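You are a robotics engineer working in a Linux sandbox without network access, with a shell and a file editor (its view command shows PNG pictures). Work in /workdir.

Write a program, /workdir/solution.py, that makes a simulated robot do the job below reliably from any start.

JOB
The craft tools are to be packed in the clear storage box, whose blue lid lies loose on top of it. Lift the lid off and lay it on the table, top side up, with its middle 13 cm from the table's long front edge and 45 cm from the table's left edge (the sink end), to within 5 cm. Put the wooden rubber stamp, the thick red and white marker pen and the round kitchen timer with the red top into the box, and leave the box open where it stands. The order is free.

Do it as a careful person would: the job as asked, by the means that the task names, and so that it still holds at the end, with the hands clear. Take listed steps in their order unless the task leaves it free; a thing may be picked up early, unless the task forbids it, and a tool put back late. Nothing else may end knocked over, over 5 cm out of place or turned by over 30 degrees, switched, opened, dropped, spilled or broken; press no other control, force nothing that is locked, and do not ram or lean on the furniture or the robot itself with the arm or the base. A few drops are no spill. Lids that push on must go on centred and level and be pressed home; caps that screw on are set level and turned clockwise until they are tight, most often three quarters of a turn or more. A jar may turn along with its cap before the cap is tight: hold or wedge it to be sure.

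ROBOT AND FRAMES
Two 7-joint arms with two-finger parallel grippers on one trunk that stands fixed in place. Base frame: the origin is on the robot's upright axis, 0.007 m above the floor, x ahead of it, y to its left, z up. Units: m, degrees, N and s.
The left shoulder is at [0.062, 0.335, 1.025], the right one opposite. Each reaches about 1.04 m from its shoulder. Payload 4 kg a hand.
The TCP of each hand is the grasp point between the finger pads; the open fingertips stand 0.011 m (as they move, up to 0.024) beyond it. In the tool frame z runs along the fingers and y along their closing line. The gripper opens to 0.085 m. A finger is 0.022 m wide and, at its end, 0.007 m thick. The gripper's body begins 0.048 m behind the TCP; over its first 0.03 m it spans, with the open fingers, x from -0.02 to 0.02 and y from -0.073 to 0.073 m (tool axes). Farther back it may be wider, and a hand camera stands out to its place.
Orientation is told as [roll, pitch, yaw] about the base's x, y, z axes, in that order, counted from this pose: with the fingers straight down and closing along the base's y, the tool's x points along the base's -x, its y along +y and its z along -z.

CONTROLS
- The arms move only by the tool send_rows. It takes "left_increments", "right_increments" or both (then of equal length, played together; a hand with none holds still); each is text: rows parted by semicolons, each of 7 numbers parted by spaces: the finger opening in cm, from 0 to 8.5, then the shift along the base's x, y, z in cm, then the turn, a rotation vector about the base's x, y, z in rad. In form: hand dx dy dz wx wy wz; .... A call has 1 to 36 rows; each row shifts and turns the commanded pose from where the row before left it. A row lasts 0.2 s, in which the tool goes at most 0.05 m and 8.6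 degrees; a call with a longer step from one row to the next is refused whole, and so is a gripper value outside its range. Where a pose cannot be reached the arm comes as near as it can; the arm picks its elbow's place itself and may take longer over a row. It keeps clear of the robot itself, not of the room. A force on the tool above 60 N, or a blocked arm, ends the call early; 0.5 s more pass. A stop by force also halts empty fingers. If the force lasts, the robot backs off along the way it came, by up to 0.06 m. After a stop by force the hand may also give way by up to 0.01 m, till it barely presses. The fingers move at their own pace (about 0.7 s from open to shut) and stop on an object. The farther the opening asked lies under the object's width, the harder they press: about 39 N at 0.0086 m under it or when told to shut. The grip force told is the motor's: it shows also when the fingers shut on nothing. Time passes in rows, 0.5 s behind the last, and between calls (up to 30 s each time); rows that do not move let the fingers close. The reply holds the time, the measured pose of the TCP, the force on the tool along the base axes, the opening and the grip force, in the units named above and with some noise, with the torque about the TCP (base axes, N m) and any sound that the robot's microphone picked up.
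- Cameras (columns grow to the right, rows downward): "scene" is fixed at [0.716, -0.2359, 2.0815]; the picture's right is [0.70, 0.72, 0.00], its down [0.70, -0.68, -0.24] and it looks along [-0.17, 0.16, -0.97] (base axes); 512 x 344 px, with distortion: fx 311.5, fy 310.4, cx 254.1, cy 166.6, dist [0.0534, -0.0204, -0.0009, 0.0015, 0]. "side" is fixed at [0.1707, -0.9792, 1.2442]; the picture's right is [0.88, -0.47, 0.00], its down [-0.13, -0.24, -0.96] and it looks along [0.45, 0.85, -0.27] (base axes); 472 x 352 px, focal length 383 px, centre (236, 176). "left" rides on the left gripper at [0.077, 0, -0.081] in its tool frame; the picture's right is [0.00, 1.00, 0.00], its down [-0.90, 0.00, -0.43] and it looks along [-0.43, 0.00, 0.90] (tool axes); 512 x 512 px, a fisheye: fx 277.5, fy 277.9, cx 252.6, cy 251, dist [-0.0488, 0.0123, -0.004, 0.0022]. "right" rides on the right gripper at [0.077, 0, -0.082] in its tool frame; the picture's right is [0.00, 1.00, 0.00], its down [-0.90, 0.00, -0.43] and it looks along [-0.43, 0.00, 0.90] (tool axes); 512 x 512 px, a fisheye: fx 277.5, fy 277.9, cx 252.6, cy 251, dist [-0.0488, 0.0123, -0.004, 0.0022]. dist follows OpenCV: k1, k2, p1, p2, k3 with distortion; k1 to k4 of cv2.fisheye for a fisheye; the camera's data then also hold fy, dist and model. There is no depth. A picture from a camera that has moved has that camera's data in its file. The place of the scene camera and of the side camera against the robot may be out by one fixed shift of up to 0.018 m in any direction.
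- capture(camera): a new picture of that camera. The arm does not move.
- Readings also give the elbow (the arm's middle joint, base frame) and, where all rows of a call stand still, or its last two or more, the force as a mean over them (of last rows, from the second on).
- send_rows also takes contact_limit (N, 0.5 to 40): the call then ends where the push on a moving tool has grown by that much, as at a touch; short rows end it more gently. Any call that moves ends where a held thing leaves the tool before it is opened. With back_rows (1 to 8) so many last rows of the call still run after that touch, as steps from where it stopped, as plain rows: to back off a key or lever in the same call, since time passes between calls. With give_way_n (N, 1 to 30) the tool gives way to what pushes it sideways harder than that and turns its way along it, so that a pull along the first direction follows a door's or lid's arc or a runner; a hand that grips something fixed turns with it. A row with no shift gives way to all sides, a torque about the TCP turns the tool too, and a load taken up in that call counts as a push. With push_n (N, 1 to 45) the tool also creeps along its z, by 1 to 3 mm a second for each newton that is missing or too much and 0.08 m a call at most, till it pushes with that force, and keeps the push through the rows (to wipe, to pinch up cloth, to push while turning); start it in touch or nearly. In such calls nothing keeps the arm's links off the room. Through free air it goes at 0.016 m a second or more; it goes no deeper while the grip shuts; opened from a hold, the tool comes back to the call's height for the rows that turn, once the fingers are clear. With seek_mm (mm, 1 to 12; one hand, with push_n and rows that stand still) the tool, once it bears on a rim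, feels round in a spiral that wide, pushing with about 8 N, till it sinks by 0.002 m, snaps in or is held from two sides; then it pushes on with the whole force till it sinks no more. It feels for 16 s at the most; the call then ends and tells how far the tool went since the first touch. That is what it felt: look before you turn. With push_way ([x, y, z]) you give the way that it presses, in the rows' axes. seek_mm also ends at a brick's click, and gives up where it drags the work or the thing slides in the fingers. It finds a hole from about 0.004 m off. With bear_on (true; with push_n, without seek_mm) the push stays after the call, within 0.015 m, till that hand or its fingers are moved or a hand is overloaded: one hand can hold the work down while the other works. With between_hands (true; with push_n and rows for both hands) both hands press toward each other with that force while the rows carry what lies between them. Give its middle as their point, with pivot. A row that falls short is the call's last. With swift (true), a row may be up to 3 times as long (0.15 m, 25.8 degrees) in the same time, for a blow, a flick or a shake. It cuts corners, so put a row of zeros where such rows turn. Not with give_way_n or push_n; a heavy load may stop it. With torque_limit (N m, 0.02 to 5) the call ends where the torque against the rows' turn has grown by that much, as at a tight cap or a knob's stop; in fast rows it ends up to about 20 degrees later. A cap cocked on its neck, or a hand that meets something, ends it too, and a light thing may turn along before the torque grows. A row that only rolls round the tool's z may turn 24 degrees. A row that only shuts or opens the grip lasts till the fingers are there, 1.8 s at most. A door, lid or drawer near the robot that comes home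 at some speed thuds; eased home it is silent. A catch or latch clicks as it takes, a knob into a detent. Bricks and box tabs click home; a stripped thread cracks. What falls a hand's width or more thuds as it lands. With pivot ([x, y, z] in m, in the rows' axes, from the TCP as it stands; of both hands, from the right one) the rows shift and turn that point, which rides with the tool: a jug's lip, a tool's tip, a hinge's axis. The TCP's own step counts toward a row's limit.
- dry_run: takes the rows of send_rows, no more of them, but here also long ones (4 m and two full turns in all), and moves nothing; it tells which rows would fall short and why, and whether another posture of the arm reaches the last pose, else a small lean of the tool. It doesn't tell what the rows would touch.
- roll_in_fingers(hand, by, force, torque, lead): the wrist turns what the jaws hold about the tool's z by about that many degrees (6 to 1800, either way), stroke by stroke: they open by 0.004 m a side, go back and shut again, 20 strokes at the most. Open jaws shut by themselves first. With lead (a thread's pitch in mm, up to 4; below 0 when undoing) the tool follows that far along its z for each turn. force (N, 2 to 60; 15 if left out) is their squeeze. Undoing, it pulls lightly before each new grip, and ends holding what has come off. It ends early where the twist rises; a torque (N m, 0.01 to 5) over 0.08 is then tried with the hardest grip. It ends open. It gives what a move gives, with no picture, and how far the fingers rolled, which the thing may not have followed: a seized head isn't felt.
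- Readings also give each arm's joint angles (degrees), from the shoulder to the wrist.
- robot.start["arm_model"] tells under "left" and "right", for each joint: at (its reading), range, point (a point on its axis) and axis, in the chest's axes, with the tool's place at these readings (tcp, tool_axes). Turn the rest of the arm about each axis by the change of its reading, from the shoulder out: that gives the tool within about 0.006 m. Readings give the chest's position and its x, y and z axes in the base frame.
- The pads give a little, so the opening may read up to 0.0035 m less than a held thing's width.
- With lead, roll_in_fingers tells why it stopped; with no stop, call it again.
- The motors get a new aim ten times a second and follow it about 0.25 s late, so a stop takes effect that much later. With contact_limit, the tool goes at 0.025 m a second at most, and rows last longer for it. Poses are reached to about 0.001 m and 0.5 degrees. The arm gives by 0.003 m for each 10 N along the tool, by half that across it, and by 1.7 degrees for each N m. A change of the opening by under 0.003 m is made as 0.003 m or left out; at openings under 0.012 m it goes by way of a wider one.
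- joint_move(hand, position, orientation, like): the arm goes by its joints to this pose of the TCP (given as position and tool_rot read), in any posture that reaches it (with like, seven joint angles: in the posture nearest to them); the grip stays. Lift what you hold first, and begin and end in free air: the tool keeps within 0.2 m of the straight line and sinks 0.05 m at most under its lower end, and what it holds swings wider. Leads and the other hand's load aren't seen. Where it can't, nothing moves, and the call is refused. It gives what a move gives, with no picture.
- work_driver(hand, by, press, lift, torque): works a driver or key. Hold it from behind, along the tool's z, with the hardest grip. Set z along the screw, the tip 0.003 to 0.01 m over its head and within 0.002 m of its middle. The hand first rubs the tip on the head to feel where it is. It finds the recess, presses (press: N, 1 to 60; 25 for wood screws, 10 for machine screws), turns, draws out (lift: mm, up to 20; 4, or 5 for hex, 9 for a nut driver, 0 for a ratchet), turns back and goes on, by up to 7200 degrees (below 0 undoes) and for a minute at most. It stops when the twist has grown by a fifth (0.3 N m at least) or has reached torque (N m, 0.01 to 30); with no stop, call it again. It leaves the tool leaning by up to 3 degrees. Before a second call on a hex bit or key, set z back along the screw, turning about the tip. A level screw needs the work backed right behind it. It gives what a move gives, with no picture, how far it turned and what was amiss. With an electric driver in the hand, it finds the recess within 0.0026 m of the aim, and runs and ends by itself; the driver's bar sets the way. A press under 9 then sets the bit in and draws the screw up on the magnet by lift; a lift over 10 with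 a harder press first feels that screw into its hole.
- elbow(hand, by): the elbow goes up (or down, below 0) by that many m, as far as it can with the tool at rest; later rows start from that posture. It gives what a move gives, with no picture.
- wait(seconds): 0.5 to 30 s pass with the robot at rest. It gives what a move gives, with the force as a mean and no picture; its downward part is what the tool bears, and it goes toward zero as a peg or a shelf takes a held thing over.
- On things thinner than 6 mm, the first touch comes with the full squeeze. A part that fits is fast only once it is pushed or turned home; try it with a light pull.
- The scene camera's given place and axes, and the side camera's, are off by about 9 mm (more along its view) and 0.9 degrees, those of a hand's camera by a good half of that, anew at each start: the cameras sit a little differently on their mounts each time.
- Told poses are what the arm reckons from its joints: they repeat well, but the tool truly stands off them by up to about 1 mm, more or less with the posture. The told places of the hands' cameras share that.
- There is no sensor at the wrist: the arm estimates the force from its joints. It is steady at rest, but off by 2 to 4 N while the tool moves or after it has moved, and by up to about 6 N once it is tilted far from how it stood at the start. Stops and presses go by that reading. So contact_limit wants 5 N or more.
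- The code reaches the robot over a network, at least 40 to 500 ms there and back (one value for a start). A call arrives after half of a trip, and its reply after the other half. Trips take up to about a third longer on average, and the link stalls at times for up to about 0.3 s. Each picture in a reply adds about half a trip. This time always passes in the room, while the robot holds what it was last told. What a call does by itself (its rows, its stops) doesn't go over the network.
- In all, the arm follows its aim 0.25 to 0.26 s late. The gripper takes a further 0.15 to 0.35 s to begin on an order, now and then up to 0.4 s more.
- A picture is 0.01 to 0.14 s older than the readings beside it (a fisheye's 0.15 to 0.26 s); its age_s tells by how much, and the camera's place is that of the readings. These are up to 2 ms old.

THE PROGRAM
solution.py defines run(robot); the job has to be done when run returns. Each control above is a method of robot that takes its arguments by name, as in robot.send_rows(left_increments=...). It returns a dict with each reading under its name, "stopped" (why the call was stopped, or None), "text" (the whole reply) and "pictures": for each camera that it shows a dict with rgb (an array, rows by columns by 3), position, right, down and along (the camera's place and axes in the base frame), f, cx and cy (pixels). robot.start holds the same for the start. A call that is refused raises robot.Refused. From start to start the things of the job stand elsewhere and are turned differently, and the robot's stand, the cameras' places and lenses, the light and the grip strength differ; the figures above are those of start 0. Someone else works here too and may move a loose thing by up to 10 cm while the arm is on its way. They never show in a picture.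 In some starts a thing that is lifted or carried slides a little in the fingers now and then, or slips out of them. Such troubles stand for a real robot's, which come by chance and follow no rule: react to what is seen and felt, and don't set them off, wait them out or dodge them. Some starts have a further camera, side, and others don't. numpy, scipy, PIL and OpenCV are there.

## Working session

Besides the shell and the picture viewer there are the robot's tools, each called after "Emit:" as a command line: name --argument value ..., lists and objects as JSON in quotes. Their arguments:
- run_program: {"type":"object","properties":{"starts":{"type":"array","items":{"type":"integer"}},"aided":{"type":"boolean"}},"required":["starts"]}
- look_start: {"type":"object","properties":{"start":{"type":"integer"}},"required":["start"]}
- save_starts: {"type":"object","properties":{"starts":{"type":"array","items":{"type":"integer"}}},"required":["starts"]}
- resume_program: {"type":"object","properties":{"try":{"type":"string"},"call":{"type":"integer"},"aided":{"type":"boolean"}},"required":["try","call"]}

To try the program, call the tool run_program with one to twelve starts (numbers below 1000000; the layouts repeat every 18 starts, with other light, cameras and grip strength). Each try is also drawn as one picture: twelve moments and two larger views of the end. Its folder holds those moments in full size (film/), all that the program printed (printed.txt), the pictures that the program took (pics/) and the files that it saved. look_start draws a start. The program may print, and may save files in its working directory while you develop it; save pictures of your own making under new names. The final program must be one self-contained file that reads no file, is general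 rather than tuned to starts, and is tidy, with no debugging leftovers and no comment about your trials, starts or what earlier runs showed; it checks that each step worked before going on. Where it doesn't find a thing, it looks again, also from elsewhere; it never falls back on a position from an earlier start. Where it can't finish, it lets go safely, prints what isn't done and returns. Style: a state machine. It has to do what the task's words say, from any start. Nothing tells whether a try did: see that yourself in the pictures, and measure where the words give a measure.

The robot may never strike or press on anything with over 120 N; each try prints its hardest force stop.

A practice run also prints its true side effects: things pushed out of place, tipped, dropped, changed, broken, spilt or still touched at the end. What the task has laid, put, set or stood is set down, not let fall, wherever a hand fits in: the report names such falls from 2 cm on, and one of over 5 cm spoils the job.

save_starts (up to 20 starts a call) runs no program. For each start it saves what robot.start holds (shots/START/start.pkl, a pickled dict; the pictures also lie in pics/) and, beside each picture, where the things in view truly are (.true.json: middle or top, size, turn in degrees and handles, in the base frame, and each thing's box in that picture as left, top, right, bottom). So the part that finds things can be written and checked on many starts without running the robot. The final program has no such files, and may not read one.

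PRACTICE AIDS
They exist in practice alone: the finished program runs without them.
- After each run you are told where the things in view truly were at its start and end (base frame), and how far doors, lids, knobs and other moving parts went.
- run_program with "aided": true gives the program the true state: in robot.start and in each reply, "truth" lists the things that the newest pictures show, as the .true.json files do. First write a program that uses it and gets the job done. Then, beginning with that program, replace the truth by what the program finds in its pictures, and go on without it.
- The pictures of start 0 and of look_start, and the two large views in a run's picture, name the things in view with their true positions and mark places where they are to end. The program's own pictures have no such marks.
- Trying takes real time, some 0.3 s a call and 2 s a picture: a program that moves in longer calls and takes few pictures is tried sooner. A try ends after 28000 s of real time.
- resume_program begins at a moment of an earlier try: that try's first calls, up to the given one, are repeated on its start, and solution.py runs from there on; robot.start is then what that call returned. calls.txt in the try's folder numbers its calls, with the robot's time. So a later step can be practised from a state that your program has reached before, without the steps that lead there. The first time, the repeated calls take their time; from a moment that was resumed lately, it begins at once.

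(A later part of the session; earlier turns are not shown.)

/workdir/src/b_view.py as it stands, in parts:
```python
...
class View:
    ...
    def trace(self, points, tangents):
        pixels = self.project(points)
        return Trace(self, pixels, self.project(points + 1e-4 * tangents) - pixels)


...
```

Emit:
run_program --starts '[30,11,12,13,17,36,37,38,39,40,41,50]' --aided true

```text
start 30: the program ran to its end; ended at 490 s after 176 calls; force stops 0; side effects: timer on the floor; timer was dropped, not set down; kitchen timer was let fall 78 cm into its place; picture: runs/023_start30/film.png
truly, at the start (base frame, m): box lid middle [0.606, 0.105, 1.023], turned 175.0 degrees; kitchen timer middle [0.667, -0.453, 0.787], turned 94.0 degrees; storage box middle [0.586, 0.107, 0.89], turned 85.0 degrees; rubber stamp middle [0.72, -0.21, 0.808], turned 11.0 degrees; marker pen middle [0.742, -0.374, 0.778], turned -91.0 degrees
truly, at the end (base frame, m): box lid middle [0.536, 0.531, 0.782], turned 163.0 degrees; wooden table leaf top [0.586, 0.15, 0.769], turned -86.0 degrees; kitchen timer middle [0.342, -0.308, 0.035], turned 3.0 degrees; storage box middle [0.586, 0.107, 0.89], turned 85.0 degrees; rubber stamp middle [0.561, 0.185, 0.848], turned 33.0 degrees; marker pen middle [0.584, 0.093, 0.818], turned -130.0 degrees; stir stick middle [0.841, -0.47, 0.77], turned 11.0 degrees; board sponge middle [0.863, -0.579, 0.786]; stir stick middle [0.843, -0.415, 0.77], turned -2.0 degrees; small squeegee middle [0.817, -0.331, 0.772], turned 98.0 degrees
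truly, parts that move: dial turns from 0 (shut) to 355 (open) degrees: 0 at the start, 0 to 0.3 on the way, 0.3 at the end
Setback in carry_tool: the right hand lost what it held
Setback in carry_tool: the right hand lost what it held
Setback in find_tools: the kitchen timer could not be made out
Setback in find_tools: the kitchen timer could not be made out
Setback in reach_tool: the kitchen timer is not where it seemed to be
Setback in find_tools: the kitchen timer could not be made out
Setback in find_tools: the kitchen timer could not be made out
Setback in find_tools: the kitchen timer could not be made out
Setback in find_tools: the kitchen timer could not be made out
Not done: the kitchen timer was not seen in the box.

start 11: the program ran to its end; ended at 295 s after 103 calls; force stops 0; side effects: none; picture: runs/023_start11/film.png
truly, at the start (base frame, m): box lid middle [0.6, 0.156, 1.032], turned -172.0 degrees; kitchen timer middle [0.676, -0.104, 0.796], turned 62.0 degrees; storage box middle [0.58, 0.154, 0.899], turned 98.0 degrees; rubber stamp middle [0.516, -0.104, 0.817], turned 147.0 degrees; marker pen middle [0.506, -0.49, 0.787], turned -71.0 degrees
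truly, at the end (base frame, m): box lid middle [0.514, 0.544, 0.79], turned 173.0 degrees; wooden table leaf top [0.579, 0.145, 0.778], turned -87.0 degrees; kitchen timer middle [0.561, 0.074, 0.835], turned 162.0 degrees; storage box middle [0.58, 0.154, 0.899], turned 98.0 degrees; rubber stamp middle [0.557, 0.211, 0.857], turned 148.0 degrees; marker pen middle [0.628, 0.161, 0.827], turned 88.0 degrees; dial middle [0.561, 0.074, 0.866], turned to 0.0 degrees (shut 0.0, open 355.0); plywood blank middle [0.587, 0.163, 0.812], turned 101.0 degrees; plywood blank middle [0.584, 0.154, 0.8], turned 98.0 degrees; plywood blank middle [0.581, 0.146, 0.788], turned 95.0 degrees
truly, parts that move: dial turns from 0 (shut) to 355 (open) degrees: 0 at the start, 0 to 0 on the way, 0 at the end
The job is done.

start 12: the program ran to its end; ended at 405 s after 155 calls; force stops 0; side effects: none; picture: runs/023_start12/film.png
truly, at the start (base frame, m): box lid middle [0.606, 0.105, 1.041], turned 175.0 degrees; kitchen timer middle [0.667, -0.453, 0.805], turned 94.0 degrees; storage box middle [0.586, 0.107, 0.908], turned 85.0 degrees; rubber stamp middle [0.72, -0.21, 0.826], turned 11.0 degrees; marker pen middle [0.742, -0.374, 0.796], turned -91.0 degrees
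truly, at the end (base frame, m): box lid middle [0.532, 0.525, 0.799], turned 162.0 degrees; wooden table leaf top [0.586, 0.15, 0.787], turned -86.0 degrees; kitchen timer middle [0.61, 0.012, 0.845], turned -86.0 degrees; storage box middle [0.586, 0.107, 0.908], turned 85.0 degrees; rubber stamp middle [0.563, 0.181, 0.866], turned 31.0 degrees; marker pen middle [0.585, 0.087, 0.836], turned 49.0 degrees; dial middle [0.61, 0.012, 0.875], turned to 0.0 degrees (shut 0.0, open 355.0); plywood blank middle [0.595, 0.114, 0.821], turned 88.0 degrees; plywood blank middle [0.59, 0.107, 0.809], turned 85.0 degrees; plywood blank middle [0.585, 0.099, 0.797], turned 82.0 degrees; red paste jar middle [0.857, -0.107, 0.811], turned 9.0 degrees
truly, parts that move: dial turns from 0 (shut) to 355 (open) degrees: 0 at the start, 0 to 0 on the way, 0 at the end
Setback in reach_lid: the lid is not where it was
Setback in reach_lid: the lid is not where it was
The job is done.

start 13: the program ran to its end; ended at 333 s after 115 calls; force stops 0; side effects: none; picture: runs/023_start13/film.png
truly, at the start (base frame, m): box lid middle [0.565, -0.078, 1.042], turned -6.0 degrees; kitchen timer middle [0.61, -0.394, 0.805], turned -92.0 degrees; storage box middle [0.585, -0.08, 0.909], turned -96.0 degrees; rubber stamp middle [0.634, -0.501, 0.827], turned 96.0 degrees; marker pen middle [0.53, -0.376, 0.797], turned -114.0 degrees
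truly, at the end (base frame, m): box lid middle [0.587, 0.385, 0.8], turned -21.0 degrees; wooden table leaf top [0.573, -0.009, 0.788], turned -96.0 degrees; kitchen timer middle [0.55, -0.138, 0.845], turned -26.0 degrees; storage box middle [0.585, -0.08, 0.909], turned -96.0 degrees; rubber stamp middle [0.639, 0.005, 0.867], turned 136.0 degrees; marker pen middle [0.591, -0.037, 0.837], turned -54.0 degrees; dial middle [0.55, -0.138, 0.876], turned to 0.0 degrees (shut 0.0, open 355.0); plywood blank middle [0.577, -0.087, 0.822], turned -93.0 degrees; plywood blank middle [0.581, -0.08, 0.81], turned -96.0 degrees; plywood blank middle [0.586, -0.073, 0.798], turned -99.0 degrees; screen transfer middle [0.918, -0.018, 0.798], its own corners [[0.797, 0.226, 0.798], [0.746, -0.228, 0.798], [1.038, -0.261, 0.798], [1.089, 0.193, 0.798]], 99% lying open
truly, parts that move: dial turns from 0 (shut) to 355 (open) degrees: 0 at the start, 0 to 0 on the way, 0 at the end
Setback in carry_tool: the right hand lost what it held
The job is done.

start 17: the program ran to its end; ended at 327 s after 102 calls; force stops 0; side effects: none; picture: runs/023_start17/film.png
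truly, at the start (base frame, m): box lid middle [0.584, -0.024, 1.028], turned -176.0 degrees; kitchen timer middle [0.579, -0.493, 0.792], turned 106.0 degrees; storage box middle [0.564, -0.025, 0.896], turned 94.0 degrees; rubber stamp middle [0.572, -0.405, 0.814], turned 45.0 degrees; marker pen middle [0.691, -0.56, 0.784], turned 40.0 degrees; plywood blank middle [0.571, -0.017, 0.809], turned 97.0 degrees; plywood blank middle [0.568, -0.025, 0.797], turned 94.0 degrees; plywood blank middle [0.564, -0.033, 0.785], turned 91.0 degrees
truly, at the end (base frame, m): box lid middle [0.548, 0.456, 0.786], turned 165.0 degrees; wooden table leaf top [0.59, 0.065, 0.775], turned -89.0 degrees; kitchen timer middle [0.538, -0.102, 0.832], turned 159.0 degrees; storage box middle [0.564, -0.025, 0.896], turned 94.0 degrees; rubber stamp middle [0.527, 0.048, 0.854], turned 85.0 degrees; marker pen middle [0.592, -0.021, 0.824], turned 99.0 degrees; dial middle [0.538, -0.102, 0.862], turned to 0.0 degrees (shut 0.0, open 355.0); plywood blank middle [0.571, -0.017, 0.809], turned 97.0 degrees; plywood blank middle [0.568, -0.025, 0.797], turned 94.0 degrees; plywood blank middle [0.564, -0.033, 0.785], turned 91.0 degrees
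truly, parts that move: dial turns from 0 (shut) to 355 (open) degrees: 0 at the start, 0 to 0 on the way, 0 at the end
The job is done.

start 36: the program ran to its end; ended at 276 s after 98 calls; force stops 0; side effects: none; picture: runs/023_start36/film.png
truly, at the start (base frame, m): box lid middle [0.617, 0.035, 1.029], turned 3.0 degrees; kitchen timer middle [0.672, -0.531, 0.793], turned -29.0 degrees; storage box middle [0.637, 0.036, 0.896], turned -87.0 degrees; rubber stamp middle [0.657, -0.308, 0.814], turned 103.0 degrees; marker pen middle [0.544, -0.3, 0.784], turned -71.0 degrees
truly, at the end (base frame, m): box lid middle [0.555, 0.497, 0.787], turned -9.0 degrees; wooden table leaf top [0.613, 0.104, 0.775], turned -87.0 degrees; kitchen timer middle [0.67, -0.053, 0.833], turned 111.0 degrees; storage box middle [0.637, 0.036, 0.896], turned -87.0 degrees; rubber stamp middle [0.588, 0.092, 0.854], turned 63.0 degrees; marker pen middle [0.638, 0.034, 0.824], turned 68.0 degrees; dial middle [0.67, -0.053, 0.863], turned to 0.0 degrees (shut 0.0, open 355.0); plywood blank middle [0.629, 0.027, 0.809], turned -84.0 degrees; plywood blank middle [0.633, 0.035, 0.797], turned -87.0 degrees; plywood blank middle [0.636, 0.044, 0.785], turned -90.0 degrees; red paste jar middle [0.881, -0.155, 0.799], turned 8.0 degrees; red paste lid middle [0.854, -0.235, 0.784], turned -87.0 degrees; yellow paste jar middle [0.955, -0.146, 0.799], turned 8.0 degrees
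truly, parts that move: dial turns from 0 (shut) to 355 (open) degrees: 0 at the start, 0 to 0 on the way, 0 at the end
The job is done.

start 37: the program ran to its end; ended at 329 s after 116 calls; force stops 0; side effects: none; picture: runs/023_start37/film.png
truly, at the start (base frame, m): box lid middle [0.53, -0.122, 1.036], turned -8.0 degrees; kitchen timer middle [0.572, -0.507, 0.8], turned 31.0 degrees; storage box middle [0.55, -0.124, 0.904], turned -98.0 degrees; rubber stamp middle [0.452, -0.503, 0.822], turned 82.0 degrees; marker pen middle [0.598, -0.666, 0.792], turned -63.0 degrees; plywood blank middle [0.541, -0.131, 0.817], turned -95.0 degrees; plywood blank middle [0.546, -0.124, 0.805], turned -98.0 degrees
truly, at the end (base frame, m): box lid middle [0.581, 0.396, 0.794], turned -22.0 degrees; wooden table leaf top [0.584, 0.011, 0.783], turned -95.0 degrees; kitchen timer middle [0.498, -0.198, 0.854], turned 118.0 degrees; storage box middle [0.55, -0.124, 0.904], turned -98.0 degrees; rubber stamp middle [0.526, -0.059, 0.862], turned 121.0 degrees; marker pen middle [0.595, -0.131, 0.832], turned 76.0 degrees; dial middle [0.525, -0.183, 0.854], turned to 0.2 degrees (shut 0.0, open 355.0); plywood blank middle [0.541, -0.131, 0.817], turned -95.0 degrees; plywood blank middle [0.546, -0.124, 0.805], turned -98.0 degrees; plywood blank middle [0.551, -0.116, 0.793], turned -101.0 degrees; red paste jar middle [0.811, -0.285, 0.806], turned 0.0 degrees
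truly, parts that move: dial turns from 0 (shut) to 355 (open) degrees: 0 at the start, 0 to 0.2 on the way, 0.2 at the end
Setback in carry_tool: the right hand lost what it held
The job is done.

start 38: the program ran to its end; ended at 294 s after 102 calls; force stops 0; side effects: none; picture: runs/023_start38/film.png
truly, at the start (base frame, m): box lid middle [0.595, 0.05, 1.027], turned 179.0 degrees; kitchen timer middle [0.721, -0.276, 0.791], turned -73.0 degrees; storage box middle [0.575, 0.05, 0.895], turned 89.0 degrees; rubber stamp middle [0.707, -0.402, 0.813], turned -51.0 degrees; marker pen middle [0.583, -0.306, 0.783], turned -133.0 degrees
truly, at the end (base frame, m): box lid middle [0.556, 0.484, 0.785], turned 168.0 degrees; wooden table leaf top [0.609, 0.103, 0.774], turned -88.0 degrees; kitchen timer middle [0.546, -0.008, 0.831], turned -73.0 degrees; storage box middle [0.575, 0.05, 0.895], turned 89.0 degrees; rubber stamp middle [0.548, 0.143, 0.853], turned -151.0 degrees; marker pen middle [0.576, 0.097, 0.823], turned -153.0 degrees; dial middle [0.546, -0.008, 0.861], turned to 0.3 degrees (shut 0.0, open 355.0); plywood blank middle [0.583, 0.058, 0.808], turned 92.0 degrees; plywood blank middle [0.579, 0.05, 0.796], turned 89.0 degrees; plywood blank middle [0.575, 0.042, 0.784], turned 86.0 degrees
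truly, parts that move: dial turns from 0 (shut) to 355 (open) degrees: 0 at the start, 0 to 0.3 on the way, 0.3 at the end
The job is done.

start 39: the program ran to its end; ended at 284 s after 98 calls; force stops 0; side effects: none; picture: runs/023_start39/film.png
truly, at the start (base frame, m): box lid middle [0.607, 0.02, 1.032], turned 3.0 degrees; wooden table leaf top [0.603, 0.09, 0.778], turned -87.0 degrees; kitchen timer middle [0.547, -0.516, 0.795], turned -110.0 degrees; storage box middle [0.627, 0.021, 0.899], turned -87.0 degrees; rubber stamp middle [0.676, -0.244, 0.817], turned -51.0 degrees; marker pen middle [0.527, -0.388, 0.787], turned 164.0 degrees
truly, at the end (base frame, m): box lid middle [0.548, 0.468, 0.79], turned -13.0 degrees; wooden table leaf top [0.603, 0.09, 0.778], turned -87.0 degrees; kitchen timer middle [0.66, -0.066, 0.835], turned 24.0 degrees; storage box middle [0.627, 0.021, 0.899], turned -87.0 degrees; rubber stamp middle [0.592, 0.098, 0.857], turned -51.0 degrees; marker pen middle [0.627, -0.005, 0.827], turned -136.0 degrees; dial middle [0.66, -0.066, 0.866], turned to 0.1 degrees (shut 0.0, open 355.0); plywood blank middle [0.619, 0.013, 0.812], turned -84.0 degrees; plywood blank middle [0.623, 0.021, 0.8], turned -87.0 degrees; plywood blank middle [0.626, 0.029, 0.788], turned -90.0 degrees; red paste jar middle [0.87, -0.17, 0.802], turned 8.0 degrees; red paste lid middle [0.843, -0.25, 0.787], turned -87.0 degrees; yellow paste jar middle [0.944, -0.161, 0.802], turned 8.0 degrees
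truly, parts that move: dial turns from 0 (shut) to 355 (open) degrees: 0 at the start, 0 to 0.1 on the way, 0.1 at the end
The job is done.

start 40: the program ran to its end; ended at 343 s after 119 calls; force stops 0; side effects: none; picture: runs/023_start40/film.png
truly, at the start (base frame, m): box lid middle [0.631, 0.019, 1.029], turned 172.0 degrees; kitchen timer middle [0.722, -0.481, 0.792], turned 143.0 degrees; storage box middle [0.611, 0.022, 0.896], turned 82.0 degrees; rubber stamp middle [0.685, -0.25, 0.814], turned -97.0 degrees; marker pen middle [0.581, -0.622, 0.784], turned 27.0 degrees
truly, at the end (base frame, m): box lid middle [0.594, 0.496, 0.787], turned 169.0 degrees; wooden table leaf top [0.639, 0.117, 0.775], turned -89.0 degrees; kitchen timer middle [0.571, -0.048, 0.832], turned -159.0 degrees; storage box middle [0.611, 0.022, 0.896], turned 82.0 degrees; rubber stamp middle [0.592, 0.101, 0.854], turned -117.0 degrees; marker pen middle [0.642, 0.018, 0.824], turned 86.0 degrees; dial middle [0.571, -0.048, 0.863], turned to 0.1 degrees (shut 0.0, open 355.0); plywood blank middle [0.62, 0.029, 0.809], turned 85.0 degrees; plywood blank middle [0.615, 0.021, 0.797], turned 82.0 degrees; plywood blank middle [0.61, 0.014, 0.785], turned 79.0 degrees
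truly, parts that move: dial turns from 0 (shut) to 355 (open) degrees: 0 at the start, 0 to 0.1 on the way, 0.1 at the end
Setback in carry_tool: the right hand lost what it held
The job is done.

start 41: the program ran to its end; ended at 374 s after 116 calls; force stops 0; side effects: none; picture: runs/023_start41/film.png
truly, at the start (base frame, m): box lid middle [0.568, 0.038, 1.032], turned -2.0 degrees; kitchen timer middle [0.736, -0.403, 0.796], turned -99.0 degrees; storage box middle [0.588, 0.037, 0.9], turned -92.0 degrees; rubber stamp middle [0.499, -0.278, 0.818], turned 163.0 degrees; marker pen middle [0.554, -0.51, 0.788], turned -58.0 degrees
truly, at the end (base frame, m): box lid middle [0.571, 0.445, 0.791], turned -16.0 degrees; wooden table leaf top [0.613, 0.06, 0.779], turned -89.0 degrees; kitchen timer middle [0.555, -0.023, 0.836], turned -51.0 degrees; storage box middle [0.588, 0.037, 0.9], turned -92.0 degrees; rubber stamp middle [0.59, 0.126, 0.858], turned -177.0 degrees; marker pen middle [0.633, 0.036, 0.827], turned 80.0 degrees; dial middle [0.555, -0.023, 0.867], turned to 0.0 degrees (shut 0.0, open 355.0); plywood blank middle [0.58, 0.03, 0.813], turned -89.0 degrees; plywood blank middle [0.584, 0.038, 0.801], turned -92.0 degrees; plywood blank middle [0.589, 0.045, 0.789], turned -95.0 degrees
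truly, parts that move: dial turns from 0 (shut) to 355 (open) degrees: 0 at the start, 0 to 0 on the way, 0 at the end
Setback in carry_tool: the right hand lost what it held
The job is done.

start 50: the program ran to its end; ended at 339 s after 118 calls; force stops 0; side effects: none; picture: runs/023_start50/film.png
truly, at the start (base frame, m): box lid middle [0.682, 0.158, 1.03], turned 179.0 degrees; kitchen timer middle [0.679, -0.239, 0.793], turned -14.0 degrees; storage box middle [0.662, 0.158, 0.897], turned 89.0 degrees; rubber stamp middle [0.546, -0.25, 0.815], turned -113.0 degrees; marker pen middle [0.571, -0.43, 0.785], turned -8.0 degrees
truly, at the end (base frame, m): box lid middle [0.599, 0.539, 0.788], turned 168.0 degrees; wooden table leaf top [0.648, 0.136, 0.776], turned -88.0 degrees; kitchen timer middle [0.647, 0.085, 0.833], turned 24.0 degrees; storage box middle [0.662, 0.158, 0.897], turned 89.0 degrees; rubber stamp middle [0.663, 0.231, 0.855], turned -49.0 degrees; marker pen middle [0.661, 0.159, 0.825], turned -49.0 degrees; dial middle [0.647, 0.085, 0.864], turned to 0.1 degrees (shut 0.0, open 355.0); plywood blank middle [0.671, 0.166, 0.81], turned 92.0 degrees; plywood blank middle [0.666, 0.158, 0.798], turned 89.0 degrees; plywood blank middle [0.662, 0.15, 0.786], turned 86.0 degrees
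truly, parts that move: dial turns from 0 (shut) to 355 (open) degrees: 0 at the start, 0 to 0.1 on the way, 0.1 at the end
Setback in carry_tool: the right hand lost what it held
The job is done.
```

```bash
cd /workdir && cat > dev/slips.sh <<'E'
for d in runs/$1_*; do grep -v "STATE\|  > \|capture" $d/trace.txt | grep -B1 "left the tool" | grep -v "^--" | sed "s/^ */${d#runs/*_start}: /; s/(right hand).*the tool[^\[]*//; s/F \[[^]]*\]//" | cut -c1-150; done
E
bash dev/slips.sh 023; grep -A8 "STATE reach_lid" runs/023_start12/trace.txt | grep -v capture| cut -c1-150; grep "> fit_lid" runs/023_start12/trace.txt; grep -h "row [0-9]* (row" runs/023*/trace.txt | cut -c1-250 | head
```

```text
13: 44 r 122.4 [0.6098, -0.3956, 0.8117]  0.0621 20.6 [0.61, -0.395, 0.805] -92.0 0   
13: 45 r 124.3 [0.6043, -0.3974, 0.8877]  0.0 14.0 [0.609, -0.395, 0.805] -89.0 0 stopped in row 5 
30: 70 r 188.9 [0.742, -0.3716, 0.7955]  0.0167 44.5 [0.741, -0.374, 0.778] -91.0 0   
30: 71 r 191.3 [0.6549, -0.2998, 0.8247]  0.0 33.1 [0.675, -0.315, 0.778] -91.0 36 stopped in row 9 
30: 111 r 314.9 [0.5513, -0.2789, 0.8721]  0.0616 44.3 [0.552, -0.28, 0.863] -166.0 0   
30: 112 r 317.0 [0.5601, -0.2326, 1.1231]  0.0431 1.6 [0.387, -0.31, 0.617] 0.0 103 stopped in row 9 
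37: 67 r 183.6 [0.5052, -0.4329, 0.8818]  0.0616 36.7 [0.505, -0.433, 0.875] 91.0 0   
37: 68 r 185.8 [0.5045, -0.4301, 1.1329]  0.0108 0.1 [0.57, -0.528, 0.814] 39.0 90 stopped in row 8 
40: 70 r 192.8 [0.7211, -0.4795, 0.799]  0.0611 29.9 [0.722, -0.48, 0.792] 143.0 0   
40: 71 r 198.6 [0.562, -0.2996, 0.874]  0.0493 2.0 [0.565, -0.301, 0.792] -178.0 0 stopped in row 23 
41: 88 r 276.7 [0.5573, -0.5074, 0.8065]  0.0166 35.3 [0.554, -0.51, 0.788] -58.0 0   
41: 89 r 279.0 [0.5636, -0.4462, 0.8352]  0.0 24.8 [0.56, -0.492, 0.787] -59.0 18 stopped in row 6 
50: 91 r 262.9 [0.5668, -0.4341, 0.8077]  0.0168 35.2 [0.571, -0.43, 0.785] -8.0 0   
50: 92 r 267.7 [0.6583, -0.139, 0.8366]  0.0 27.1 [0.66, -0.139, 0.785] -9.0 0 stopped in row 20 
STATE reach_lid  
   > choose_lid_hold [-0.03    0.1745] 0.1s
   14 l 46.3 [0.4492, 0.0598, 1.2062] F [2.2, 1.4, 0.6] 0.0851 0.1 [0.606, 0.105, 1.041] 175.0 0   [ 70  10  -4 128 -77 -80 -49]
   16 l 49.4 [0.383, 0.0933, 1.1112] F [1.5, 1.5, 1.0] 0.0851 0.1 [0.606, 0.105, 1.041] 175.0 0   
   > fit_lid [ 0.608   0.107   1.0265 -0.0814] 0.50 1.0s
   18 l 51.7 [0.3837, 0.0937, 1.0417] F [2.4, 0.1, 0.6] 0.0851 0.1 [0.606, 0.105, 1.041] 175.0 0   
   > fit_lid [ 0.6095  0.078   1.0265 -0.0674] 0.59 0.9s
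--
STATE reach_lid  
   > choose_lid_hold [-0.03    0.1745] 0.0s
   40 l 101.7 [0.4498, 0.0602, 1.2066] F [1.1, 2.0, 0.6] 0.0851 0.1 [0.606, 0.105, 1.041] 175.0 0   [ 70  10  -3 128 -77 -79 -48]
   42 l 104.7 [0.3829, 0.0924, 1.111] F [1.8, 1.5, -0.4] 0.0851 0.0 [0.606, 0.105, 1.041] 175.0 0   
   > fit_lid [ 0.608   0.1065  1.0265 -0.0874] 0.50 0.5s
   44 l 107.0 [0.3831, 0.0923, 1.0407] F [0.2, 0.2, 0.3] 0.0851 0.1 [0.606, 0.105, 1.041] 175.0 0   
   > fit_lid [ 0.61    0.0785  1.0265 -0.0714] 0.59 0.6s
--
STATE reach_lid  
   > choose_lid_hold [-0.03    0.1745] 0.2s
   66 l 158.4 [0.4503, 0.0597, 1.2071] F [1.9, 0.6, -0.4] 0.0851 0.0 [0.606, 0.105, 1.041] 175.0 0   [ 72   9  -1 128 -77 -79 -49]
   68 l 161.4 [0.3826, 0.0929, 1.1118] F [0.2, 1.0, -1.2] 0.0851 0.1 [0.606, 0.105, 1.041] 175.0 0   
   > fit_lid [ 0.6075  0.1065  1.027  -0.0854] 0.50 1.6s
   70 l 163.7 [0.3826, 0.0929, 1.0416] F [2.3, 0.8, -0.8] 0.0851 0.1 [0.606, 0.105, 1.041] 175.0 0   
   > fit_lid [ 0.6095  0.1035  1.027  -0.0754] 0.58 1.3s
   > fit_lid [ 0.604   0.1055  1.0265 -0.0794] 0.58 3.7s
   > fit_lid [ 0.608   0.107   1.0265 -0.0814] 0.50 1.0s
   > fit_lid [ 0.6095  0.078   1.0265 -0.0674] 0.59 0.9s
   > fit_lid [ 0.6045  0.1045  1.0265 -0.0814] 0.57 0.6s
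   > fit_lid [ 0.608   0.1065  1.0265 -0.0874] 0.50 0.5s
   > fit_lid [ 0.61    0.0785  1.0265 -0.0714] 0.59 0.6s
   > fit_lid [ 0.6045  0.105   1.027  -0.0794] 0.61 3.8s
   > fit_lid [ 0.6075  0.1065  1.027  -0.0854] 0.50 1.6s
   > fit_lid [ 0.6095  0.1035  1.027  -0.0754] 0.58 1.3s
   > fit_lid [ 0.6051  0.1049  1.0291 -0.0806] 0.60 4.5s
   > fit_lid [ 0.5333  0.5219  0.7871 -0.3077] 0.74 0.3s
   > fit_lid [ 0.5328  0.5224  0.7871 -0.3097] 0.73 0.3s
```

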